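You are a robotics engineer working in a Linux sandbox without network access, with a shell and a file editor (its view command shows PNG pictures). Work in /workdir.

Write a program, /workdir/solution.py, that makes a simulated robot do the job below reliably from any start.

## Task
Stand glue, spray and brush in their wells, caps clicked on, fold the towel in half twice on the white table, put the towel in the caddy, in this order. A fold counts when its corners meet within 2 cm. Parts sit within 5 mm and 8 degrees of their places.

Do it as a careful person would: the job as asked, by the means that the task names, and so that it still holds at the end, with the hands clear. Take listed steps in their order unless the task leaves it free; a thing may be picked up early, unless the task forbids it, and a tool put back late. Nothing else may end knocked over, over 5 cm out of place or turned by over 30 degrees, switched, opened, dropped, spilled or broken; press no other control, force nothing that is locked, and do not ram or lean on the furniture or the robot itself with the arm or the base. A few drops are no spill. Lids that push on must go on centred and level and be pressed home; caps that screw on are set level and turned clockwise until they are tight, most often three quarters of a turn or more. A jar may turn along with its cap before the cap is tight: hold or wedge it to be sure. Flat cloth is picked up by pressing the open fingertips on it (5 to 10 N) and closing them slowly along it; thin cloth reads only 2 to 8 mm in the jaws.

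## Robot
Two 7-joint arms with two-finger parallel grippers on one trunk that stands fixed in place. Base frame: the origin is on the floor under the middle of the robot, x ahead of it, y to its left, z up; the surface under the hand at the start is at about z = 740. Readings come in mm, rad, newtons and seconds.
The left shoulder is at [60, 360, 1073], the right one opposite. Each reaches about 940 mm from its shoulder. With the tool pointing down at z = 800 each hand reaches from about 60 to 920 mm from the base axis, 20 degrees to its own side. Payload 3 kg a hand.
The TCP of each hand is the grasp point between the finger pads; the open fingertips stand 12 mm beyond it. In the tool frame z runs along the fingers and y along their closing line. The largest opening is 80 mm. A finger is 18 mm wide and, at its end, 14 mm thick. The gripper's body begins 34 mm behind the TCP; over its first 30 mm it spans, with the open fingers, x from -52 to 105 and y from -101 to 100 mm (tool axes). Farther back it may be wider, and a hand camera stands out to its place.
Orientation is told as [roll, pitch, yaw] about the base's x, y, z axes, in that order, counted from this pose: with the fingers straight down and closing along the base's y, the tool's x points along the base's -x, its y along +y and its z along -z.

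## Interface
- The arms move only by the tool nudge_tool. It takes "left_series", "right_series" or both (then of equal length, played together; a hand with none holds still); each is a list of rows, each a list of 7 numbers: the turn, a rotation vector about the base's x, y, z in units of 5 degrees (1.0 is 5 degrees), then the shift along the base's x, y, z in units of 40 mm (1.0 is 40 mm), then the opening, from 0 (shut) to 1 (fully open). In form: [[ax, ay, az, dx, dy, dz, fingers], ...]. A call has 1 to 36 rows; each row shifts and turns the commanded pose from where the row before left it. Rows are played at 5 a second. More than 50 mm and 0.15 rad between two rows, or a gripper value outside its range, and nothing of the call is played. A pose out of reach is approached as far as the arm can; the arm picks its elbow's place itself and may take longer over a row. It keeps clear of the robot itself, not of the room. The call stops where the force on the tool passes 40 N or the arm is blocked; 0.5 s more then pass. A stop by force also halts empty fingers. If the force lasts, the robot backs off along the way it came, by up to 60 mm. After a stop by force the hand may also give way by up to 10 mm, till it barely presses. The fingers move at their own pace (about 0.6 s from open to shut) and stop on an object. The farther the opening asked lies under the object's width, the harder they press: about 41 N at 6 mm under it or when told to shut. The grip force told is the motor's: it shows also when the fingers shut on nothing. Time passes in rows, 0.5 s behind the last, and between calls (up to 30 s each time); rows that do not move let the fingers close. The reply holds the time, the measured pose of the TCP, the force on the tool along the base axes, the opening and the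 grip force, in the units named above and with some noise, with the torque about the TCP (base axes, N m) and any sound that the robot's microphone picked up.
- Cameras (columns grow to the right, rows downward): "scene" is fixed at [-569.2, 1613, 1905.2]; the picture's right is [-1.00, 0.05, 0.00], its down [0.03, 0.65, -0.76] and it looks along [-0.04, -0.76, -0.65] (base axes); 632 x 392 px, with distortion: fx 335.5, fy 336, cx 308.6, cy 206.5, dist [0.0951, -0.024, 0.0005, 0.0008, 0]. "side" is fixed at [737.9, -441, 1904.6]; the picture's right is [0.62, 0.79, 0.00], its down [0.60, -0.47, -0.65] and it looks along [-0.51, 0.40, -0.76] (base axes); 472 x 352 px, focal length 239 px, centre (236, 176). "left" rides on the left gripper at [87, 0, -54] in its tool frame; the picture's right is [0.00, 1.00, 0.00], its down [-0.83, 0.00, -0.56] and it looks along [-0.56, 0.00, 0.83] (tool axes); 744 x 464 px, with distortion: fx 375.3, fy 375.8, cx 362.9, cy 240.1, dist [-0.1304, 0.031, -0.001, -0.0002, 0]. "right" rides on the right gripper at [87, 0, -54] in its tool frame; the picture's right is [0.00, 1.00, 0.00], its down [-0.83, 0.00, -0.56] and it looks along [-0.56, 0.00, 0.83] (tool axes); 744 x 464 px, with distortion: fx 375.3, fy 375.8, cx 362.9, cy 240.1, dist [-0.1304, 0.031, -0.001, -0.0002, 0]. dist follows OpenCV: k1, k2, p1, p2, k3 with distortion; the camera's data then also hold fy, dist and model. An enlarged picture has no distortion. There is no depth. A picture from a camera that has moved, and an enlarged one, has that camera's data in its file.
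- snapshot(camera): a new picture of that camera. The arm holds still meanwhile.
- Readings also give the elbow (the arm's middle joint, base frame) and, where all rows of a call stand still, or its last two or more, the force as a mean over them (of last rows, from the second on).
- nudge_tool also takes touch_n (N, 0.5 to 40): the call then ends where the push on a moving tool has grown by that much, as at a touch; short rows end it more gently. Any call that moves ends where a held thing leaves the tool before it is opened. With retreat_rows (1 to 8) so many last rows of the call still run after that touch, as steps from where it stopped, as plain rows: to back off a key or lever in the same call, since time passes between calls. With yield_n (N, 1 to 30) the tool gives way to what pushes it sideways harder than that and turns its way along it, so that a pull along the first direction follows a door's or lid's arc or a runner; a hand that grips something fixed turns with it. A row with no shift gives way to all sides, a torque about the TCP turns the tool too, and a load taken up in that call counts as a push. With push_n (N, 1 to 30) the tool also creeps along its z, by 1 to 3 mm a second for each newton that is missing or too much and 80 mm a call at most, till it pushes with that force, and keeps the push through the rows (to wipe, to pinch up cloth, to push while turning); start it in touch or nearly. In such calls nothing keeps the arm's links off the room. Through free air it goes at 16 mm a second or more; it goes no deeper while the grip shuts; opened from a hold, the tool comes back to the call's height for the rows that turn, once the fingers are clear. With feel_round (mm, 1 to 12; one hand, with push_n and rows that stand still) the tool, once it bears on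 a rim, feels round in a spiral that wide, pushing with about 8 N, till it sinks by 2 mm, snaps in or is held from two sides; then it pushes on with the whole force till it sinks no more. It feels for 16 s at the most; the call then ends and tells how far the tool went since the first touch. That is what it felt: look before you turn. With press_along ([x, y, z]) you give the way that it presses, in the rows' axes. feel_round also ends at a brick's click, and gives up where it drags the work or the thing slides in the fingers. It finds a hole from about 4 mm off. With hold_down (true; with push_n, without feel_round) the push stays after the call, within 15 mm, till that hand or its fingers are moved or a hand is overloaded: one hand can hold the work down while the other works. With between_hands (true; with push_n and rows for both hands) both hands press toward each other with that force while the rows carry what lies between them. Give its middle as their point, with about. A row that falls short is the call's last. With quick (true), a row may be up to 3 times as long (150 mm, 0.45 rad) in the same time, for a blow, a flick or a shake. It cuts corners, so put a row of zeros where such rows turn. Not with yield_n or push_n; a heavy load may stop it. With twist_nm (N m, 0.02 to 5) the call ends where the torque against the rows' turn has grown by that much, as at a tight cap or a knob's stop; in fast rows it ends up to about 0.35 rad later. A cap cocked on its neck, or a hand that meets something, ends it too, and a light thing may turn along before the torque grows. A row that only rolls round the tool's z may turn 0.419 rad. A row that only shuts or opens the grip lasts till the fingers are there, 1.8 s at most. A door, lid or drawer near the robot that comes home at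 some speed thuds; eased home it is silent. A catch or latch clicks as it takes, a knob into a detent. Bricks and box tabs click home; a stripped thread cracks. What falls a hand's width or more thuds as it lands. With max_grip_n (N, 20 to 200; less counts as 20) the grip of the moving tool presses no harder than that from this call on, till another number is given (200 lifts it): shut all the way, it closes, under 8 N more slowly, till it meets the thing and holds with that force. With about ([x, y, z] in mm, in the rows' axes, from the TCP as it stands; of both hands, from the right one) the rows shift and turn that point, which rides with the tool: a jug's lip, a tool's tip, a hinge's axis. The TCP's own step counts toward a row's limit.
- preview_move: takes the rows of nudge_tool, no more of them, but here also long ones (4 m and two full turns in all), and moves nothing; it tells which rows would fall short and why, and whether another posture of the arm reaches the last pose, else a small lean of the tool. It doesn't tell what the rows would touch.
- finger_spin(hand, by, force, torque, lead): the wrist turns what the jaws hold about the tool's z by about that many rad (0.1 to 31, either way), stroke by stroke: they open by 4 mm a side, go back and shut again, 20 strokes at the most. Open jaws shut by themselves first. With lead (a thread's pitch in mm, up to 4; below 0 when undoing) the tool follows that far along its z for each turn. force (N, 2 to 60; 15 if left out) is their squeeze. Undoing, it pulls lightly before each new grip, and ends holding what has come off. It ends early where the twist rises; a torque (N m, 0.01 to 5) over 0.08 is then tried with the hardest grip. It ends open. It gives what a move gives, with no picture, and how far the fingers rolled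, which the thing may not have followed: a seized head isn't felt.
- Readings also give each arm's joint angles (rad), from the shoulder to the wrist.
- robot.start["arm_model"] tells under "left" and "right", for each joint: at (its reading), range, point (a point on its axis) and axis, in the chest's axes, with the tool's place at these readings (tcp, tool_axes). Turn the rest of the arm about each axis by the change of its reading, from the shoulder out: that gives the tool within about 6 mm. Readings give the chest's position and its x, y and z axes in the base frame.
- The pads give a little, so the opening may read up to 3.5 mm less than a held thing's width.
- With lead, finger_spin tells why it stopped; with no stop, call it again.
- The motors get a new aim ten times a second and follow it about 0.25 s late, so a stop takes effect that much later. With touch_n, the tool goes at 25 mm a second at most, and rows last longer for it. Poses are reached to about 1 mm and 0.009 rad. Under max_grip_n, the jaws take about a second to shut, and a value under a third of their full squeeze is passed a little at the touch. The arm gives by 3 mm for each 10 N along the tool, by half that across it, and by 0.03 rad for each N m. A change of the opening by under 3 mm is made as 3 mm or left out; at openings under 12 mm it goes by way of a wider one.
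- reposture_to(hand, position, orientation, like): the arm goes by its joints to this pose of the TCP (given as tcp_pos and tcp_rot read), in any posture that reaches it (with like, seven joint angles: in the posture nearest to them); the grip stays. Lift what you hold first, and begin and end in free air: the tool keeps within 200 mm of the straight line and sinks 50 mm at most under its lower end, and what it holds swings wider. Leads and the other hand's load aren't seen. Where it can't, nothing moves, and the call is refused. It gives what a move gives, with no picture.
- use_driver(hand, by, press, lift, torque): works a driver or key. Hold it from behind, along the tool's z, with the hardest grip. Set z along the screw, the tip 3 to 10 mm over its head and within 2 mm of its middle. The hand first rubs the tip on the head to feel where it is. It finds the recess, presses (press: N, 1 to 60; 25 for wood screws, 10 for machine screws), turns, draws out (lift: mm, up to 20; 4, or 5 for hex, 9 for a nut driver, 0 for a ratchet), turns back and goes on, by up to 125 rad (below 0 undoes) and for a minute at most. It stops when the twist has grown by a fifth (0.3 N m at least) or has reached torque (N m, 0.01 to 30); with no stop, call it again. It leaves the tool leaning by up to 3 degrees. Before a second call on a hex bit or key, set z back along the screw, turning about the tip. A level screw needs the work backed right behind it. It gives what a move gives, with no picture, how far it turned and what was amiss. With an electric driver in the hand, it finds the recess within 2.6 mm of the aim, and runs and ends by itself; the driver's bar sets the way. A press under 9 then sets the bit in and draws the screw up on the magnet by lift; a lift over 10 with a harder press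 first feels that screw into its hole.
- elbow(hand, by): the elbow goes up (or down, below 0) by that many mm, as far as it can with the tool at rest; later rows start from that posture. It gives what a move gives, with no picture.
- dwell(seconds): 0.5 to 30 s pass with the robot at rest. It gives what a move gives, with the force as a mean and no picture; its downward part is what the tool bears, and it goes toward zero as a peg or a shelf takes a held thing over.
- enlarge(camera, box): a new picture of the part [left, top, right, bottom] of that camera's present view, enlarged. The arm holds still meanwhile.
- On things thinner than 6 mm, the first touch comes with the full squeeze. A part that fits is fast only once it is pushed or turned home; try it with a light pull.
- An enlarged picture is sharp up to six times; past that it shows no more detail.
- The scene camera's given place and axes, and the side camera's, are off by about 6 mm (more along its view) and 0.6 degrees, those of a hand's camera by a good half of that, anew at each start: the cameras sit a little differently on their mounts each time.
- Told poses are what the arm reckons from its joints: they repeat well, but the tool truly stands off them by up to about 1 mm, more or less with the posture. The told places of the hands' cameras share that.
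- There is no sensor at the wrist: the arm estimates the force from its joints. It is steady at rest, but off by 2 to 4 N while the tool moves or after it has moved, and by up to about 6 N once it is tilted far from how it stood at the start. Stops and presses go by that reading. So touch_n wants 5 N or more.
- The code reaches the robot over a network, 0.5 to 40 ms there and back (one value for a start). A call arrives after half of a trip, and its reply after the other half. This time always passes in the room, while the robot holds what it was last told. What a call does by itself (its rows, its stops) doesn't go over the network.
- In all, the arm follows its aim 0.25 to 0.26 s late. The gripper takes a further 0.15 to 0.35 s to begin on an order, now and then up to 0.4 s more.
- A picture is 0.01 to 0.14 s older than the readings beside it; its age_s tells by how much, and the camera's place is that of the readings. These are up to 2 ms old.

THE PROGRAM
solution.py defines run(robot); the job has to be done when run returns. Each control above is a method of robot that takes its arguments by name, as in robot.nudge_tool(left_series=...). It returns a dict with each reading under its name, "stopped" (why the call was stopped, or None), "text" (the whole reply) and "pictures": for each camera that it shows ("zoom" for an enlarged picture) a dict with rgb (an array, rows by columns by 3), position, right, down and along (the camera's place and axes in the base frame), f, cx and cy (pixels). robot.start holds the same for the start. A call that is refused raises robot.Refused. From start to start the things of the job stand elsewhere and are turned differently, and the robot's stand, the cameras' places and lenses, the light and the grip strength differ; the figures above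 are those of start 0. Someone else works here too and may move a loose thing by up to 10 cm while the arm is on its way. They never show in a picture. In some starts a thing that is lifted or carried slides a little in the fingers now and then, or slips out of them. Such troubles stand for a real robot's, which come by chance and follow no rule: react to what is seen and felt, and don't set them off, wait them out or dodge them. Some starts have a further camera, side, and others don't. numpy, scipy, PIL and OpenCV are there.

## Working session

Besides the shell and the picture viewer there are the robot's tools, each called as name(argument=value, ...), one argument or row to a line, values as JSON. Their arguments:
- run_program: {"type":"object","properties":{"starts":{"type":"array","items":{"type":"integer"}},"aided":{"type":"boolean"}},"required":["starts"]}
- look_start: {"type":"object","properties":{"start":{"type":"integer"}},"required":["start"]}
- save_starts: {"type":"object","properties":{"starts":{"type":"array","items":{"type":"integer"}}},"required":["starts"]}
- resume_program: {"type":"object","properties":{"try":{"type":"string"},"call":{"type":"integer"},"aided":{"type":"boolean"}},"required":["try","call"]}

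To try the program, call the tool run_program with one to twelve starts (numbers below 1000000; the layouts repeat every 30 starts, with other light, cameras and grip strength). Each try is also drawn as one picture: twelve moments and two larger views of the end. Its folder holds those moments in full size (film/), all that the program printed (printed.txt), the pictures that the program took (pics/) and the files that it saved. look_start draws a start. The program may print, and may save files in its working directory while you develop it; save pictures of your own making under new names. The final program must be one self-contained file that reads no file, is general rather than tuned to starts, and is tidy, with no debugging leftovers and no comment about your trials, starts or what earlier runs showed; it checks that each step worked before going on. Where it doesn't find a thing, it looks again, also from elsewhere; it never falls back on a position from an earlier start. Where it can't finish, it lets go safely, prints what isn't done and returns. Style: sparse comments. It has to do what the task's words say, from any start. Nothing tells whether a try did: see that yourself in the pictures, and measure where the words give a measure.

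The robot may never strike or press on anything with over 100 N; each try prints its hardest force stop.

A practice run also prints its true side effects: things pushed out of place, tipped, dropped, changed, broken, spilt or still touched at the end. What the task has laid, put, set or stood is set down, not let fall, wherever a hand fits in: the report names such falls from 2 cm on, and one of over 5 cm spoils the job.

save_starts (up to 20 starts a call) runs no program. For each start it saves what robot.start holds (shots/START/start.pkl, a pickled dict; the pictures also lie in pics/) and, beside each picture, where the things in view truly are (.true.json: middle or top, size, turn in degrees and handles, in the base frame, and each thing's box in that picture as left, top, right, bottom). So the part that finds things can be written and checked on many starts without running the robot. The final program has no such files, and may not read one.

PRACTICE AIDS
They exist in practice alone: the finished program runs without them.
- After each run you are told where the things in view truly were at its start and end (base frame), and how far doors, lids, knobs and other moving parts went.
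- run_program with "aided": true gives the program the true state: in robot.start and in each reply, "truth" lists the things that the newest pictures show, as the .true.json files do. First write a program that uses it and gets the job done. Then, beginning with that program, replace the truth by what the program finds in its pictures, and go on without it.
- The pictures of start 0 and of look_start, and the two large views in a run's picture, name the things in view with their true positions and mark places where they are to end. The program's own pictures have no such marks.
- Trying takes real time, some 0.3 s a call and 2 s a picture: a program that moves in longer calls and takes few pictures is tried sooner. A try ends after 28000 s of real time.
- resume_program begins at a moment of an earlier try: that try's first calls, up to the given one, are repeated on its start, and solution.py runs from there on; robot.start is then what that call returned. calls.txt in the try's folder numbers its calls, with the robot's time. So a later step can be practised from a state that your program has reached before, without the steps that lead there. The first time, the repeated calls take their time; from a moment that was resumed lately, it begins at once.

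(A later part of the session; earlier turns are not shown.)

```bash
cd /workdir && cat src/a_base.py src/b_view.py src/d_bench.py
```

```text
"""Stow glue, spray and brush in the caddy, fold the towel twice and lay it in the tray."""
import functools
import itertools
import math
import re

import cv2
import numpy as np
from scipy import ndimage
from scipy.optimize import least_squares
from scipy.spatial import cKDTree
from scipy.spatial.transform import Rotation

HANDS = ("left", "right")
SIDE = {"left": 1.0, "right": -1.0}
OTHER = {"left": "right", "right": "left"}
DOWN = np.diag([-1.0, 1.0, -1.0])
UP = np.array([0.0, 0.0, 1.0])
TABLE = 740.0
TIP = 12.0
FULL = 80.0
LENS = np.array([87.0, 0.0, -54.0])


class Failed(Exception):
    """A step that could not be brought about."""


# ---------------------------------------------------------------- geometry

def vec(*v):
    return np.array(v, float)


def norm(v):
    return float(np.linalg.norm(v))


def unit(v):
    return np.asarray(v, float) / max(norm(v), 1e-9)


def at(p, z):
    return vec(p[0], p[1], z)


def heading(v):
    return math.degrees(math.atan2(v[1], v[0]))


def toward(degrees):
    return vec(math.cos(math.radians(degrees)), math.sin(math.radians(degrees)), 0)


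def wrap(degrees, period=360.0):
    return (degrees + period / 2) % period - period / 2


def turn(axis, degrees):
    return Rotation.from_rotvec(unit(axis) * degrees, degrees=True).as_matrix()


def tool(yaw=0.0, tilt=0.0, roll=0.0):
    """Tool axes; a positive tilt swings the fingers toward the camera's side."""
    return Rotation.from_euler("xyz", [roll, tilt, yaw], degrees=True).as_matrix() @ DOWN


def twist(a, b):
    return Rotation.from_matrix(b @ a.T).as_rotvec()


def spun(rotvec):
    return Rotation.from_rotvec(rotvec).as_matrix()


def shoulder(h):
    return vec(60, 360 * SIDE[h], 1073)


def angles(h, p, axes):
    """Yaw, tilt and roll of a tool, the yaw counted within the range of that hand's wrist."""
    roll, tilt, yaw = Rotation.from_matrix(axes @ DOWN).as_euler("xyz", degrees=True)
    middle = heading(p - shoulder(h)) - 45 * SIDE[h]
    return vec(middle + wrap(yaw - middle), tilt, roll)


def stretch(h, p, axes):
    """How far the wrist has to be from the shoulder for this pose."""
    flange = p - 210 * axes[:, 2] - shoulder(h)
    along = flange @ axes[:, 2]
    return math.hypot(norm(flange - along * axes[:, 2]) - 88, along)


def within_reach(h, p, axes):
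    middle = heading(p - shoulder(h)) - 45 * SIDE[h]
    return 218 < stretch(h, p, axes) < 692 and abs(angles(h, p, axes)[0] - middle) < 155


def sweep(h, start, end, count=None):
    """Poses that lead from one pose to another the way round that the wrist allows."""
    a, b = angles(h, *start), angles(h, *end)
    count = count or max(1, math.ceil(max(abs(b - a)) / 40))
    return [(start[0] + f * (end[0] - start[0]), tool(*(a + f * (b - a)))) for f in np.linspace(0, 1, count + 1)[1:]]


def climb(score, start, steps, rounds):
    """Pattern search for the best score; the steps are halved after each round."""
    best, top = vec(*start), score(vec(*start))
    for moves in (np.diag(steps) / 2 ** k for k in range(rounds)):
        for _ in range(12):
            value, trial = max(((score(best + m), best + m) for m in (*moves, *-moves)), key=lambda t: t[0])
            if value <= top:
                break
            top, best = value, trial
    return best, top


# ---------------------------------------------------------------- motion

class Rig:
    """Absolute, straight moves on top of the robot's relative rows."""

    def __init__(self, robot):
        self.robot = robot
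        self.read = robot.start
        self.aim, self.clicks = {}, 0
        self.jaw = {h: min(FULL, self.width(h)) for h in HANDS}
        self.cameras = {}
        for h in HANDS:
            self.sync(h)

    def pos(self, h):
        return vec(*self.read[h + "_tcp_pos"])

    def axes(self, h):
        return Rotation.from_euler("xyz", self.read[h + "_tcp_rot"]).as_matrix() @ DOWN

    def pose(self, h):
        return self.pos(h), self.axes(h)

    def width(self, h):
        return float(self.read[h + "_gripper_width"])

    def force(self, h):
        return vec(*self.read[h + "_wrist_force"])

    def joints(self, h):
        return vec(*self.read[h + "_joint angles"])

    def sync(self, h):
        self.aim[h] = self.pose(h)

    def call(self, name, **args):
        reply = getattr(self.robot, name)(**args)
        if "left_tcp_pos" in reply:
            self.read = reply
        self.clicks += len(re.findall("heard:.*(?:snap|click)", reply["text"]))
        return reply

    def rows(self, legs, speed, spin):
        """Rows for legs of the form {hand: (position, axes, opening)}; None keeps a value."""
        hands = [h for h in HANDS if any(h in leg for leg in legs)]
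        state = {h: (*self.aim[h], self.jaw[h]) for h in hands}
        rows = {h: [] for h in hands}
        for leg in legs:
            count, goal = leg.get("rows", 1), {}
            for h in hands:
                wish = (*leg.get(h, ()), None, None, None)
                goal[h] = tuple(old if new is None else new for old, new in zip(state[h], wish))
                count = max(count, math.ceil(norm(goal[h][0] - state[h][0]) * 5 / leg.get("speed", speed) - 1e-6),
                            math.ceil(norm(twist(state[h][1], goal[h][1])) / spin - 1e-6))
            for h in hands:
                step = [*np.degrees(twist(state[h][1], goal[h][1])) / (5 * count),
                        *(goal[h][0] - state[h][0]) / (40 * count)]
                jaws = np.linspace(state[h][2], goal[h][2], count + 1)[1:] if leg.get("slow") else [goal[h][2]] * count
                rows[h] += [[*map(float, step), float(np.clip(j / FULL, 0, 1))] for j in jaws]
            state = goal
        return rows

    def play(self, legs, speed=230.0, spin=0.145, **options):
        """Runs the legs; returns why they were stopped, or None."""
        rows = self.rows(legs, speed, spin)
        total = len(next(iter(rows.values())))
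        size = math.ceil(total / math.ceil(total / 36))
        for first in range(0, total, size):
            part = {h: r[first:first + size] for h, r in rows.items()}
            reply = self.call("nudge_tool", **{h + "_series": r for h, r in part.items()}, **options)
            stop = reply["stopped"] or ("out of reach" if "hand out of reach" in reply["text"] else None)
            last = re.search(r"stopped in row (\d+)", reply["text"])
            for h, r in part.items():
                p, axes = self.aim[h]
                for row in r:
                    p = p + 40 * vec(*row[3:6])
                    axes = Rotation.from_rotvec(5 * vec(*row[:3]), degrees=True).as_matrix() @ axes
                self.aim[h] = (p, axes)
                self.jaw[h] = FULL * r[min(int(last[1]) if last else 36, len(r)) - 1][6]
                astray = norm(p - self.pos(h)) > 8 + 0.5 * norm(self.force(h))
                if astray and not stop and "push_n" not in options: log('NOTE desync', h, (p - self.pos(h)).round())  #D
                if stop or astray or "push_n" in options:
                    self.sync(h)
            if stop:
                return stop
        return None

    def move(self, h, p=None, axes=None, jaw=None, **options):
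        return self.play([{h: (p, axes, jaw)}], **options)

    def shift(self, h, by, **options):
        return self.move(h, self.aim[h][0] + by, **options)

    def grip(self, h, jaw, **options):
        self.play([{h: (None, None, jaw)}], **options)
        return self.width(h)

    def wait(self, seconds):
        self.call("dwell", seconds=seconds)

    def can(self, legs, stride=1e4):
        """Whether the arms could play the legs; short strides tell it more surely."""
        rows = self.rows(legs, 5 * stride, stride / 300)
        try:
            return "every row is in reach" in self.call("preview_move", **{h + "_series": r for h, r in rows.items()})["text"]
        except self.robot.Refused:
            return False

    def reaches(self, h, poses):
        return self.can([{h: pose} for pose in poses])

    def route(self, h, start, end, height):
        """Up to a height, across and down."""
        over = [(at(p, max(p[2], height)), axes) for p, axes in (start, end)]
        poses = [over[0], *sweep(h, *over), end]
        return [b for a, b in zip([start, *poses], poses) if norm(a[0] - b[0]) + norm(twist(a[1], b[1])) > 1e-4] or [end]

    def travel(self, h, p, axes, jaw=None, height=910.0, **options):
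        legs = [{h: pose} for pose in self.route(h, self.aim[h], (p, axes), height)]
        legs[min(1, len(legs) - 1)][h] += (jaw,)
        stop = self.play(legs, **options)
        if stop:
            self.shift(h, 30 * UP, speed=60)
            raise Failed(f"the {h} hand was stopped on its way: {stop}")

    def glide(self, poses):
        """Legs that take the hands to their poses together, each in a straight line."""
        return [dict(zip(poses, step)) for step in zip(*(sweep(h, self.aim[h], poses[h], 4) for h in poses))]

    def park(self, h):
        self.travel(h, vec(330, 560 * SIDE[h], 1020), tool(), FULL)

    def look(self, h):
        self.wait(0.5)
        view = View(self.call("snapshot", camera=h)["pictures"][h])
        if h not in self.cameras:
            self.cameras[h] = Camera(view, *self.pose(h))
        return self.cameras[h].placed(view, *self.pose(h), self.width(h))


# ---------------------------------------------------------------- pictures

class View:
    """A picture with its camera model."""

    def __init__(self, picture):
        self.rgb = np.ascontiguousarray(picture["rgb"][..., :3], dtype=np.uint8)
        self.eye = vec(*picture["position"])
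        self.axes = Rotation.from_matrix(np.array([picture[k] for k in ("right", "down", "along")]).T).as_matrix()
        self.lens = np.array([[picture["f"], 0, picture["cx"]], [0, picture.get("fy", picture["f"]), picture["cy"]], [0, 0, 1]])
        self.dist = vec(*picture.get("dist", [0] * 5))
        self.open = np.ones(self.rgb.shape[:2], bool)
        self.image = balanced(self.rgb)
        self.tones = tones(self.image)

    def project(self, points):
        q = (np.asarray(points, float) - self.eye) @ self.axes
        depth = np.maximum(q[..., 2], 1e-3)
        x, y = np.clip(q[..., 0] / depth, -2, 2), np.clip(q[..., 1] / depth, -2, 2)
        k1, k2, p1, p2, k3 = self.dist
        r = x * x + y * y
        gain = 1 + r * (k1 + r * (k2 + r * k3))
        u = x * gain + 2 * p1 * x * y + p2 * (r + 2 * x * x)
        v = y * gain + p1 * (r + 2 * y * y) + 2 * p2 * x * y
        return np.stack([self.lens[0, 0] * u + self.lens[0, 2], self.lens[1, 1] * v + self.lens[1, 2]], -1)

    def rays(self, pixels):
        pixels = np.asarray(pixels, float).reshape(-1, 1, 2)
        flat = cv2.undistortPointsIter(pixels, self.lens, self.dist, None, None, (cv2.TERM_CRITERIA_COUNT, 20, 0))
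        return np.c_[flat.reshape(-1, 2), np.ones(len(flat))] @ self.axes.T

    def on_level(self, pixels, z):
        rays = self.rays(pixels)
        return self.eye + rays * ((z - self.eye[2]) / rays[:, 2:])

    def sample(self, image, points, outside=0):
        uv = self.project(points).astype(np.float32)
        return cv2.remap(image, uv[..., 0], uv[..., 1], cv2.INTER_LINEAR, borderValue=outside)

    def edges(self, pixels, normals, reach, hidden=None, rising=False):
        """The sharpest edge near each pixel along its normal, and whether there is one."""
        steps = np.arange(-reach - 2, reach + 2.01, 0.25)
        grid = (pixels[:, None] + normals[:, None] * steps[:, None]).astype(np.float32)
        profile = cv2.remap(np.sqrt(self.image), grid[..., 0], grid[..., 1], cv2.INTER_CUBIC)
        slope = 4 * ndimage.gaussian_filter1d(profile, 3, axis=1, order=1)[:, 8:-8]
        sharp = slope.sum(2) / 3 ** 0.5 if rising else np.linalg.norm(slope, axis=2)
        best = sharp.argmax(1)
        clear = (self.open if hidden is None else self.open & ~hidden).astype(np.uint8)
        seen = cv2.remap(clear, grid[..., 0], grid[..., 1], cv2.INTER_NEAREST).all(1)
        found = seen & (best > 0) & (best < sharp.shape[1] - 1) & (sharp.max(1) > 0.025)
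        return pixels + normals * steps[8:-8][best][:, None], found, seen


class Camera:
    """A hand camera, whose true seat on the gripper is found from the outline of the open pads."""

    PADS = np.array([(6.7, s * (40 + d), 11.4, 0, -1) for s in (-1, 1) for d in (2, 3.5, 5, 6.5, 8)]
                    + [(x, s * 40, z, -s, 0) for s in (-1, 1)
                       for x, z in ((-4.4, 11.4), (-5.6, 10.9), (-6.5, 10.2), (-7.1, 9.2), (-7.6, 8.1))])
    SPREAD = vec(2.2, 2.2, 4.2, 0.005, 0.005, 0.005)

    def __init__(self, view, p, axes):
        self.told = (view.eye - p) @ axes, axes.T @ view.axes
        self.error, self.pads, self.tuned = np.zeros(6), None, False

    def seat(self, view, error, p=np.zeros(3), axes=np.eye(3)):
        """Moves the view to where the camera is with that error, which counts in likely spreads."""
        (eye, own), error = self.told, error * self.SPREAD
        view.eye, view.axes = p + axes @ (eye + own @ error[:3]), axes @ own @ spun(error[3:])
        return view

    def misfit(self, view, error, edges, found):
        return np.sum((self.seat(view, error).project(self.PADS[:, :3]) - edges) * self.PADS[:, 3:], 1)[found]

    def calibrate(self, view):
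        light, normals = np.log(view.image.max(2) + 0.05), self.PADS[:, 3:]

        def pads(q):
            return self.seat(view, q).project(self.PADS[:, :3])

        def contrast(q):
            inner, outer = (ndimage.map_coordinates(light, (pads(q) + d * normals).T[::-1], order=1) for d in (-5, 5))
            return np.minimum(outer - inner, 0.5).sum() - 0.5 * np.sum(inner > -0.7) - 0.05 * q @ q

        q = max((0.8 * vec(*q, 0, 0, 0) for q in itertools.product(range(-5, 6), repeat=3)), key=contrast)
        for reach in (8, 4):
            seen = view.edges(pads(q), normals, reach, rising=True)[:2]
            q = least_squares(lambda z: np.r_[2 * np.arcsinh(self.misfit(view, z, *seen)), z], q).x
        if np.sum(abs(self.misfit(view, q, *seen)) < 0.8) >= 18:
            self.error, self.pads = q, seen

    def tune(self, views, caddy):
        """Fits the seat and the empty caddy's pose together to pictures from different sides."""
        guesses, z = [caddy.snapped(view)[0] for view in views], np.r_[self.error, caddy.pose]

        def misfit(z):
            parts = [3 * self.misfit(views[0], z[:6], *self.pads)] if self.pads else []
            for view, (normals, edges, found, _) in zip(views, seen):
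                self.seat(view, z[:6], *view.tool)
                parts.append(np.sum((view.project(Caddy(z[6:]).points(view)) - edges) * normals, 1)[found])
            return np.concatenate(parts)

        for reach in (5, 3, 2):
            seen = [guess.observe(view, reach, None) for guess, view in zip(guesses, views)]
            z = least_squares(lambda z: np.r_[misfit(z), 2 * z[:6]], z, loss="soft_l1", f_scale=0.2 * reach).x
            good, guesses = abs(misfit(z)) < 1.3, [Caddy(z[6:])] * len(views)
        log('  tune', good.sum(), len(good), (z[:6] * self.SPREAD * (1, 1, 1, 57, 57, 57)).round(2), z[6:].round(1))  #D
        if good.sum() > max(150 * len(views), 0.8 * len(good)):
            self.error, self.tuned = z[:6], True
        for view in views:
            self.seat(view, self.error, *view.tool)

    def placed(self, view, p, axes, opening):
        """The view from where the camera truly is, with the fingers masked."""
        if opening > FULL - 1 and not (self.pads or self.tuned):
            self.calibrate(view)
        view.tool = p, axes
        self.seat(view, self.error, p, axes)
        half = max(opening / 2 - 2.5, 0)
        (left, v), (right, _) = view.project(p + np.array([[11, -half, 13], [11, half, 13]]) @ axes.T).astype(int)
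        view.open[max(v - 4, 0):, :left + 1] = view.open[max(v - 4, 0):, right:] = False
        return view


class Chart:
    """A level grid on the table: rows run along x, columns along y."""

    def __init__(self, low, high, cell):
        self.low, self.cell = vec(*low[:2]), cell
        self.x, self.y = np.meshgrid(np.arange(low[0], high[0], cell), np.arange(low[1], high[1], cell), indexing="ij")

    def points(self, z):
        return np.dstack([self.x, self.y, np.full(self.x.shape, z)])

    def place(self, contour):
        return self.low + self.cell * np.asarray(contour, float).reshape(-1, 2)[:, ::-1]

    def index(self, places):
        return np.round((np.asarray(places)[..., :2] - self.low) / self.cell).astype(int)


def balanced(rgb):
    """The picture with its bright, dull parts (the table) made neutral grey of level 1."""
    image = rgb.astype(np.float32)
    top, low = image.max(2), image.min(2)
    dull = (top - low < 0.3 * top) & (top < 250)
    if dull.sum() < 500:
        return image / 160
    bright = dull & (top >= np.percentile(top[dull], 55))
    return image / np.median(image[bright], axis=0)


def tones(image):
    """Masks of the colours that matter."""
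    r, g, b = np.moveaxis(cv2.GaussianBlur(image, (0, 0), 0.7), -1, 0) + 0.01
    top, low = np.maximum.reduce([r, g, b]), np.minimum.reduce([r, g, b])
    return {
        "blue": (b > 1.45 * r) & (b > 1.2 * g) & (g > 1.1 * r),
        "purple": (r > 1.06 * g) & (b > np.where(top > 0.4, 1.2, 1.35) * g) & (b > 1.08 * r),
        "green": (g > 1.5 * r) & (g > 0.95 * b) | (g > 1.17 * r) & (g > 1.1 * b),
        "red": (r > 1.9 * g) & (r > 1.6 * b) & (g < 1.2 * b),
        "pink": (r > 1.15 * g) & (g < 1.15 * b),
        "yellow": (g > 1.3 * b) & (g > 0.55 * r) & (g < 1.1 * r),
        "orange": (b < 0.62 * r) & (g < 0.74 * r) & (g - b > 0.05 * r),
        "white": (low > 0.72 * top) & (top > 0.3),
    }


def blobs(mask, least):
    count, labels, stats, _ = cv2.connectedComponentsWithStats(mask.astype(np.uint8), connectivity=4)
    order = sorted(range(1, count), key=lambda k: -stats[k, cv2.CC_STAT_AREA])
    return [labels == k for k in order if stats[k, cv2.CC_STAT_AREA] >= least]


def outline(mask):
    contours, _ = cv2.findContours(mask.astype(np.uint8), cv2.RETR_EXTERNAL, cv2.CHAIN_APPROX_NONE)
    return max(contours, key=len).reshape(-1, 2)


# ---------------------------------------------------------------- the table and what is on it

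ORDER = ("glue", "spray", "brush", "glue cap", "spray cap")
DEPTH = 580.0  # of the strip of table that is used


@functools.cache
def hand_points(opening):
    """Points on the skin of the fingers, gripper, camera and wrist, in the tool's axes."""
    near = opening / 2
    boxes = [(-32, 32, -101, 101, -105, -34), (-53, -30, -19, 19, -82, -43), (30, 105, -22, 22, -80, -40),
             (-50, 50, -50, 50, -260, -105)]
    for s in (-1, 1):
        boxes += [(-9, 9, s * near, s * (near + 14), -10, TIP), (-11, 11, s * near, s * (near + 27), -34, -10)]
    points = []
    for box in boxes:
        lines = [np.linspace(a, b, 2 + int(abs(b - a) / 14)) for a, b in zip(box[::2], box[1::2])]
        grid = np.stack(np.meshgrid(*lines, indexing="ij"), -1)
        skin = np.ones(grid.shape[:3], bool)
        skin[1:-1, 1:-1, 1:-1] = False
        points.append(grid[skin])
    return np.vstack(points)


def table_limits(view):
    """The table's near edge and where other things begin on its far and right sides, or None."""
    light = cv2.GaussianBlur(np.log(view.image.mean(2) + 0.05), (0, 0), 1.2)
    smooth = cv2.erode(((np.hypot(*np.gradient(light)) < 0.025) & view.tones["white"] & view.open).astype(np.uint8), None)
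    chart = Chart(view.eye[:2] - (350, 600), view.eye[:2] + (550, 300), 4.0)
    level = chart.points(TABLE)
    found = blobs(cv2.morphologyEx(view.sample(smooth, level), cv2.MORPH_OPEN, np.ones((3, 3))), 10000)
    if not found:
        return None
    bare = found[0]
    ahead = np.where(bare, chart.x, np.nan)[:, (abs(chart.y[0] - view.eye[1]) < 80) & bare.any(0)]
    near, far = np.median(np.nanmin(ahead, 0)) - 5, np.median(np.nanmax(ahead, 0)) + 5
    towel = ndimage.binary_dilation(view.sample(view.tones["orange"].astype(np.uint8), level), iterations=8)
    unseen = ndimage.binary_dilation(view.sample(view.open.astype(np.uint8), level) == 0, iterations=4)
    taken = ndimage.binary_opening(~bare & ~towel & ~unseen, iterations=3) & (abs(chart.x - near - 220) < 180)
    right = chart.y[taken & (chart.y < view.eye[1] - 120)].max(initial=chart.y.min())
    return (near, min(far, near + DEPTH), right) if far - near > 450 else None


class Bench:
    """What is known of the table, the caddy and its things."""

    def __init__(self, rig):
        self.rig, self.caddy = rig, None
        self.near = self.far = self.right = None
        self.done, self.loose = set(), {}

    def standing(self):
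        return {name: stowed(name, self.caddy, name + " cap" in self.done) for name in WELLS if name in self.done}

    def things(self, but=None):
        return [thing for name, thing in (self.standing() | self.loose).items() if name != but]

    def headroom(self, points, things, margin=3.0):
        """How far the points stay above whatever is under them."""
        under = np.maximum.reduce([self.caddy.level(points, margin), 825 * (points[:, 1] < self.right + margin),
                                   np.minimum(TABLE + 1.4 * (points[:, 0] + margin - self.far), 1015)])
        low = points[:, 2] < 900
        if things and low.any():
            discs = np.vstack([thing.discs() for thing in things])
            over = np.linalg.norm(points[low, None, :2] - discs[:, :2], axis=2) < discs[:, 3] + margin + 5
            under[low] = np.maximum(under[low], (over * discs[:, 2]).max(1))
        return float((points[:, 2] - under).min())

    def room(self, pose, opening, things, margin=3.0):
        return self.headroom(pose[0] + hand_points(opening) @ pose[1].T, things, margin)

    def overlook(self, h, p, height, yaw):
        """A picture from straight above a place."""
        axes = tool(yaw, 25)
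        self.rig.travel(h, at(p, TABLE + height) - axes @ LENS, axes, FULL, height=880)
        return self.rig.look(h)

    def measure_table(self):
        for x, y in ((490, -230), (450, -300), (560, -150)):
            limits = table_limits(self.overlook("right", (x, y), 580, 0))
            if limits:
                self.near, self.far, self.right = limits
                return
        raise Failed("the table was not found")

    def vantages(self, h, target, wishes):
        """Pictures of a place, for each wish (yaw, tilt, distance) from as near that yaw as the arm allows."""
        rig, views, used = self.rig, [], []
        for yaw, tilt, distance in wishes:
            for change in (0, -30, 30, -60, 60, -90, -120, 90):
                axes = tool(SIDE[h] * (yaw + change), tilt)
                p = target - distance * axes @ vec(-0.45, 0, 0.89) - axes @ LENS
                fresh = all(abs(yaw + change - a) > 50 or tilt != b for a, b in used)
                if fresh and 300 < norm((p - shoulder(h))[:2]) < 760 and rig.reaches(h, rig.route(h, rig.aim[h], (p, axes), 910)):
                    rig.travel(h, p, axes, FULL)
                    views.append(rig.look(h))
                    used.append((yaw + change, tilt))
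                    break
        return views

    def seek_caddy(self, h):
        places = [self.caddy.place((0, 30, 0))] if self.caddy else []
        for p in places + [(470, 180), (540, 380), (500, -50), (620, 200), (400, 450), (500, -300)]:
            for view in self.vantages(h, at(p, TABLE), [(0, 28, 500)]):
                caddy = find_caddy(view, self.caddy if self.done else None)
                if caddy:
                    self.caddy = caddy
                    return
        raise Failed("the caddy was not found")

    def measure_caddy(self, h, distance=330, yaw=0):
        """Fixes the caddy's pose from two close pictures, and returns them."""
        for attempt in range(4):
            if attempt or not self.caddy:
                self.seek_caddy(h)
            wishes = [(yaw - 25 * attempt - more, 0, distance + 15 * attempt) for more in (0, 75)]
            views = self.vantages(h, self.caddy.place((0, 40, BLOCK)), wishes)
            if len(views) > 1 and not (self.done or self.rig.cameras[h].tuned):
                self.rig.cameras[h].tune(views, self.caddy)
            poses = [fit.pose for view in views if (fit := self.caddy.refined(view))]
            if len(poses) >= (1 if attempt else 2) and norm(poses[0][:2] - poses[-1][:2]) < 5 + 3 * attempt:
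                self.caddy = Caddy(np.mean(poses, 0))
                return views
        raise Failed("the caddy could not be measured")
```

```bash
cd /workdir && cat dev/dbg.py dev/d2.py dev/full.py dev/t3.py dev/lib.py dev/tl.sh dev/an107.py; tail -30 log.txt; ls runs | tail -30
```

```text
import time as _time, pickle as _pickle
def log(*a):
    with open('log.txt', 'a') as f: print(*a, file=f)
_call = Rig.call
_N = [0]
LAST = {}
def _dbg_call(self, name, **args):
    t = _time.time()
    L = _call(self, name, **args)
    _N[0] += 1
    if L.get('truth'):
        LAST.update({t_['name'] + ('T' if 'top' in t_ else ''): t_ for t_ in L['truth']})
    s = '#%d %s w%.1f' % (_N[0], name, _time.time() - t)
    if 'time' in L:
        s += ' t%.1f' % L['time']
        for h in HANDS:
            if h + '_series' in args or args.get('hand') == h or name == 'dwell':
                s += ' | %s %s r%s F%s w%.1f g%.0f' % (h[0].upper(), L[h + '_tcp_pos'], np.round(np.degrees(L[h + '_tcp_rot'])).astype(int).tolist(), L[h + '_wrist_force'], L[h + '_gripper_width'], L[h + '_grip_force'])
        known = ('stops so far', 'time', 'left_', 'right_', 'chest', 'left joints allow', 'right joints allow')
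        extra = [l for l in L['text'].split('\n') if not l.startswith(known)]
        if 'out of reach' in L['text']: s += ' elbows %s %s joints %s %s' % (L['left_elbow'], L['right_elbow'], L['left_joint angles'], L['right_joint angles'])
        if extra: s += ' !! ' + ' / '.join(extra)
    elif name == 'preview_move':
        s += ' ' + L['text']
    else:
        s += ' ' + str(args)
    log(s)
    return L
Rig.call = _dbg_call
def corners(rig, cam='scene', fresh=True):
    if fresh: rig.call('snapshot', camera=cam)
    t = LAST.get('towel')
    if t is None: return None
    log('   own', [[int(v) for v in c] for c in t['own_corners']], 'open', t.get('lies_open'), 'top', t.get('top_z'), {k: v for k, v in t.items() if k not in ('own_corners', 'lies_open', 'top_z', 'name', 'corners', 'centre')})
    return np.array(t['own_corners'])
TN = {'glue': 'glue stick', 'spray': 'bed spray', 'brush': 'nozzle brush'}
def tr(g, name, fresh=True):
    if 'truth' not in g.robot.start: return
    if fresh: g.call('snapshot', camera='side' if 'side' in g.robot.start['pictures'] else 'scene')
    t = LAST.get(TN.get(name, name)); c = LAST.get('caddyT')
    if t and c: log('   TRUE', name, t['centre'], 'tilt', t.get('tilt'), 'yaw', t.get('yaw'), '| caddy', c['top'], c['yaw'])
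def show(v, things, caddy, tag):
    k = 2; im = cv2.resize(v.rgb, None, fx=k, fy=k, interpolation=cv2.INTER_CUBIC)
    for t in things:
        if t is None: continue
        pts, _ = t.contour(v)
        for p in v.project(t.place(pts)): cv2.circle(im, (int((p[0] + .5) * k), int((p[1] + .5) * k)), 1, (255, 255, 0), -1)
    if caddy:
        for p in v.project(caddy.points(v)): cv2.circle(im, (int((p[0] + .5) * k), int((p[1] + .5) * k)), 1, (0, 255, 0), -1)
    cv2.imwrite('dbg_%03d_%s.jpg' % (_N[0], tag), im[..., ::-1])
def cmp(g, thing, well=False):
    if 'truth' not in g.robot.start: return
    g.call('snapshot', camera='scene'); t = LAST.get(TN.get(thing.name, thing.name))
    if t: log('   ERR', thing.name, (thing.place((0, 0, (thing.height + thing.parts[0][1][:, 2].min()) / 2)) - t['centre']).round(1), 'lean', round(thing.lean(), 1), 'true', t.get('tilt'), t.get('up', ''))
I = lambda v: np.round(v).astype(int).tolist()
def tc(g):
    if 'truth' not in g.robot.start: return None
    g.call('snapshot', camera='scene'); return np.array(LAST['towel']['own_corners'])
def spread(c):
    d = c[:, None] - c; return 'spread %.0f / %.0f' % (np.linalg.norm(d[..., :2], axis=2).max(), np.linalg.norm(d, axis=2).max())
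def rel(g, note):
    c = tc(g)
    if c is None: return
    m = np.median(c, axis=0); log('REL', note, spread(c), [I(q - at(m, 740)) for q in c], [g.width(h) for h in HANDS])
def pairlog(g, c0, across):
    if c0 is None: return
    c = tc(g); o = np.argsort(-c0 @ toward(across)); w = toward(across - 90)
    log('STRIP top-bottom', [I(c[min(p, key=lambda k: c0[k] @ w)] - c[max(p, key=lambda k: c0[k] @ w)]) for p in (o[:2], o[2:])])
def take(g, c0, note):
    if c0 is None: return log('TAKE', [g.width(h) for h in HANDS])
    c = tc(g); m = c0[:, 1].mean(); o = sorted(range(4), key=lambda k: (c0[k, 1] > m, -c0[k, 2]))
    log('TAKE', note, [I([c[k, 0] - c0[k, 0], (c[k, 1] - c0[k, 1]) * np.sign(m - c0[k, 1]), c[k, 2] - 740]) for k in o], [g.width(h) for h in HANDS], [round(g.force(h)[2]) for h in HANDS])
def zoomat(g, p, note, cam='scene', r=45):
    v = View(g.call('snapshot', camera=cam)['pictures'][cam]); u = v.project(p)
    z = g.call('enlarge', camera=cam, box=[int(u[0] - r), int(u[1] - .62 * r), int(u[0] + r), int(u[1] + .62 * r)])['pictures']['zoom']['rgb']; cv2.imwrite('pic_%03d_%s_zoom.png' % (_N[0], note), z[..., ::-1])
def resumed(robot):
    g = Rig(robot); g.read = g.call('dwell', seconds=0.5); g.call('snapshot', camera='scene'); robot.start['truth'] = []
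    for h in HANDS: g.sync(h); g.jaw[h] = g.width(h) if g.width(h) > 12 else 0
    b = true_bench(g); t = LAST['white tableT']['top']; b.near, b.far, b.right = t[0] - 398, t[0] + 180, t[1] - 338
    b.loose = {}; b.done = set(ORDER)
    return g, b
SH = {'k': 0}
def draw_sheet(rig, view, sheet):
    ch = Chart(sheet.middle[:2] - 250, sheet.middle[:2] + 250, 1.0)
    im = view.sample(view.rgb, ch.points(742)).copy()
    def ix(p): i = ch.index(p); return int(i[1]), int(i[0])
    for t in sheet.tips:
        p = t.p; cv2.circle(im, ix(p), 3, (0, 255, 0), 2); cv2.putText(im, '%d' % (100 * t.chance), (ix(p)[0] - 35, ix(p)[1] + 15), 0, 0.6, (0, 120, 0), 2)
        for r in t.runs:
            if norm(r) > 120: cv2.line(im, ix(p), ix(p + r), (0, 255, 255), 1)
    c = corners(rig, fresh=False)
    for k, q in enumerate(c if c is not None else ()):
        cv2.circle(im, ix(q), 4, (0, 0, 255), 2); cv2.putText(im, '%d:%d' % (k, q[2] - 740), (ix(q)[0] + 5, ix(q)[1]), 0, 0.6, (0, 0, 255), 2)
    cv2.putText(im, '%.2f %dx%d' % (sheet.area, *sheet.sides), (270, 490), 0, 0.8, (255, 255, 0), 2)
    SH.update(im=im, ix=ix, k=SH['k'] + 1); mark('', [])
    log('SHEET', SH['k'], 'area %.2f' % (sheet.area), np.round(sheet.sides), sheet.middle[:2].round(), np.linalg.norm(sheet.box - sheet.corners, axis=1).round())
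def mark(note, pts):
    for p in pts: cv2.circle(SH['im'], SH['ix'](p), 8, (255, 0, 255), 2)
    cv2.putText(SH['im'], note, (10, 490), 0, 0.8, (255, 255, 0), 2)
    cv2.imwrite('top_%02d.jpg' % SH['k'], SH['im'][..., ::-1])
    if note: log('ACT', note)
def true_bench(g):
    b = Bench(g)
    for t in g.robot.start['truth']: LAST[t['name'] + ('T' if 'top' in t else '')] = t
    if 'caddyT' not in LAST or 'white tableT' not in LAST: g.call('snapshot', camera='scene')
    c = LAST['caddyT']; b.caddy = Caddy((*c['top'][:2], c['yaw']))
    for n in ('glue', 'spray'):
        t = LAST.get(TN[n])
        if t: b.loose[n] = Thing(n, at(t['centre'], 744))
    b.done = {'glue', 'spray', 'brush', 'glue cap', 'spray cap'}; b.loose = {k + '_': v for k, v in b.loose.items()}
    return b
X = {}
def niplog(rig, poses, before): log('NIP', {h[0]: float(v) for h, v in before.items()}, [(rig.width(h), rig.read[h + '_grip_force']) for h in poses])

_job = run
def run(robot):
    try: _job(robot)
    except Exception:
        import traceback; log('CRASH', traceback.format_exc()[-600:].replace('\n', ' | '))
exec(open('/workdir/dev/lib.py').read())
exec(open('/workdir/src/e_stow.py').read()); exec(open('/workdir/src/f_towel.py').read()+open('/workdir/src/g_fold.py').read()); exec(open('/workdir/src/h_carry.py').read())
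X=dict(cost=dict(corner=0, side=100, front=100, curve=200))
for s in range(30):
    t0=time.time(); b=true_layout(s); f=Folder(b); y=f.lane(110,(-19,-19)); f.place=vec(max(b.near+240,550)-70,y,0)
    print(s,'lane',round(f.lane(283,(0,0))),round(y),end=' '); c=Carrier(f); e=c.entries()
    if time.time()-t0>3: print('   slow',round(time.time()-t0,1))
import sys,pickle,json,glob,time
from PIL import Image
for f in ('a_base','b_view','c_things','d_bench','f_towel'): exec(open('/workdir/src/%s.py'%f).read())
log=print
np.set_printoptions(precision=2,suppress=True,linewidth=170)
NOM=(vec(86.7,0,-53.5), np.array([[0,1,0],[-0.827,0,-0.5622],[-0.5622,0,0.827]]).T)
def rawview(png):
    d=json.load(open(png[:-4]+'.json')); d['rgb']=np.array(Image.open(png).convert('RGB'))
    v=View(d); R=Rotation.from_matrix(v.axes@NOM[1].T).as_matrix(); v.tcp=(v.eye-R@NOM[0],R)
    return v
def loadview(png, jaw=80, cam=None):
    v=rawview(png)
    if cam is None: cam=Camera(v,*v.tcp); cam.pads=()
    return cam.placed(v,*v.tcp,jaw)
def camera_of(run,h,n=6):
    cam=None
    for f in sorted(glob.glob(run+'/pics/*_%s.png'%h))[:n]:
        v=rawview(f); cam=cam or Camera(v,*v.tcp)
        if not cam.pads: cam.calibrate(v)
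    return cam
def draw(v,things=(),caddy=None,k=2):
    im=cv2.resize(v.rgb,None,fx=k,fy=k,interpolation=cv2.INTER_CUBIC)
    for t in things:
        if t is None: continue
        pts,_=t.contour(v)
        for p in v.project(t.place(pts)): cv2.circle(im,(int((p[0]+.5)*k),int((p[1]+.5)*k)),1,(255,255,0),-1)
    if caddy:
        for p in v.project(caddy.points(v)): cv2.circle(im,(int((p[0]+.5)*k),int((p[1]+.5)*k)),1,(0,255,0),-1)
    return im
COL={'blue':(0,0,160),'purple':(200,0,255),'green':(0,255,0),'red':(255,0,0),'yellow':(255,255,0),'orange':(255,128,0),'white':(200,200,200)}
def toneimg(v):
    im=np.zeros_like(v.rgb)
    for k,c in COL.items(): im[v.tones[k]]=c
    im[~v.open]//=3
    return im
def true_layout(s):
    src = open('/workdir/dev/layout.py').read().split("if __name__")[0]; ns = {}; exec(src, ns)
    T = ns['things'](s); b = Bench(None)
    t = [u for u in T if u['name'] == 'white table'][0]['top']; b.near, b.far, b.right = t[0] - 398, t[0] + 180, t[1] - 338
    c = [u for u in T if u['name'] == 'caddy' and 'top' in u][0]; b.caddy = Caddy((*c['top'][:2], c['yaw'])); b.done = set(ORDER)
    return b
#!/bin/bash
cd /workdir; for d in runs/${1}_start${2:-*}; do echo "== $d"; grep -E "^(STOWED|FLAT|FOLDED|STRIP|REL (PACK|look|nipped|dragged)|TAKE|IN TRAY|FAILED|CRASH|NOTE|TROUBLE|SLIDE|STAGED|LAID [^N]|  lane|ACT smooth|ENTRIES)" $d/log.txt | cut -c1-${W:-150}; done
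import re,glob,sys,numpy as np
for f in sorted(sum((glob.glob('/workdir/runs/%s_*/log.txt'%r) for r in sys.argv[1:]),[])):
    L=open(f).read().split('\n'); own=None
    for l in L:
        if l.startswith('   own'): own=np.array(eval(re.search(r'own (\[\[.*?\]\])',l)[1]),float)
        if l.startswith('SHEET'): sh=l
        if l.startswith('ACT fold1'):
            o=np.argsort(own[:,0]); near=own[o[:2]]; far=own[o[2:]]; near=near[np.argsort(-near[:,1])]; far=far[np.argsort(-far[:,1])]
            u=(near[0]-near[1]+far[0]-far[1])[:2]; u/=np.linalg.norm(u)
            print(f.split('/')[-2],'shear L,R',((near-far)[:,:2]@u).round(),'near z',near[:,2]-740,'far z',far[:,2]-740,end=' ')
        if l.startswith('STRIP top'): print(l[16:],end=' ')
        if l.startswith('FOLDED 1'): print(l.split('True')[-1],end=' ')
        if l.startswith('REL PACKET'): print(l[11:26])
093_start22
094_start22
095_start22
096_start22
097_start22
098_start22
099_start22
100_start22
101_start22
102_start22
103_start22
104_start17
105_start21
106_start22
107_start30
107_start31
107_start32
107_start33
107_start34
107_start35
107_start36
107_start37
107_start38
107_start39
107_start40
107_start41
108_start22
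109_start22
110_start22
111_start22tail: cannot open 'log.txt' for reading: No such file or directory
```

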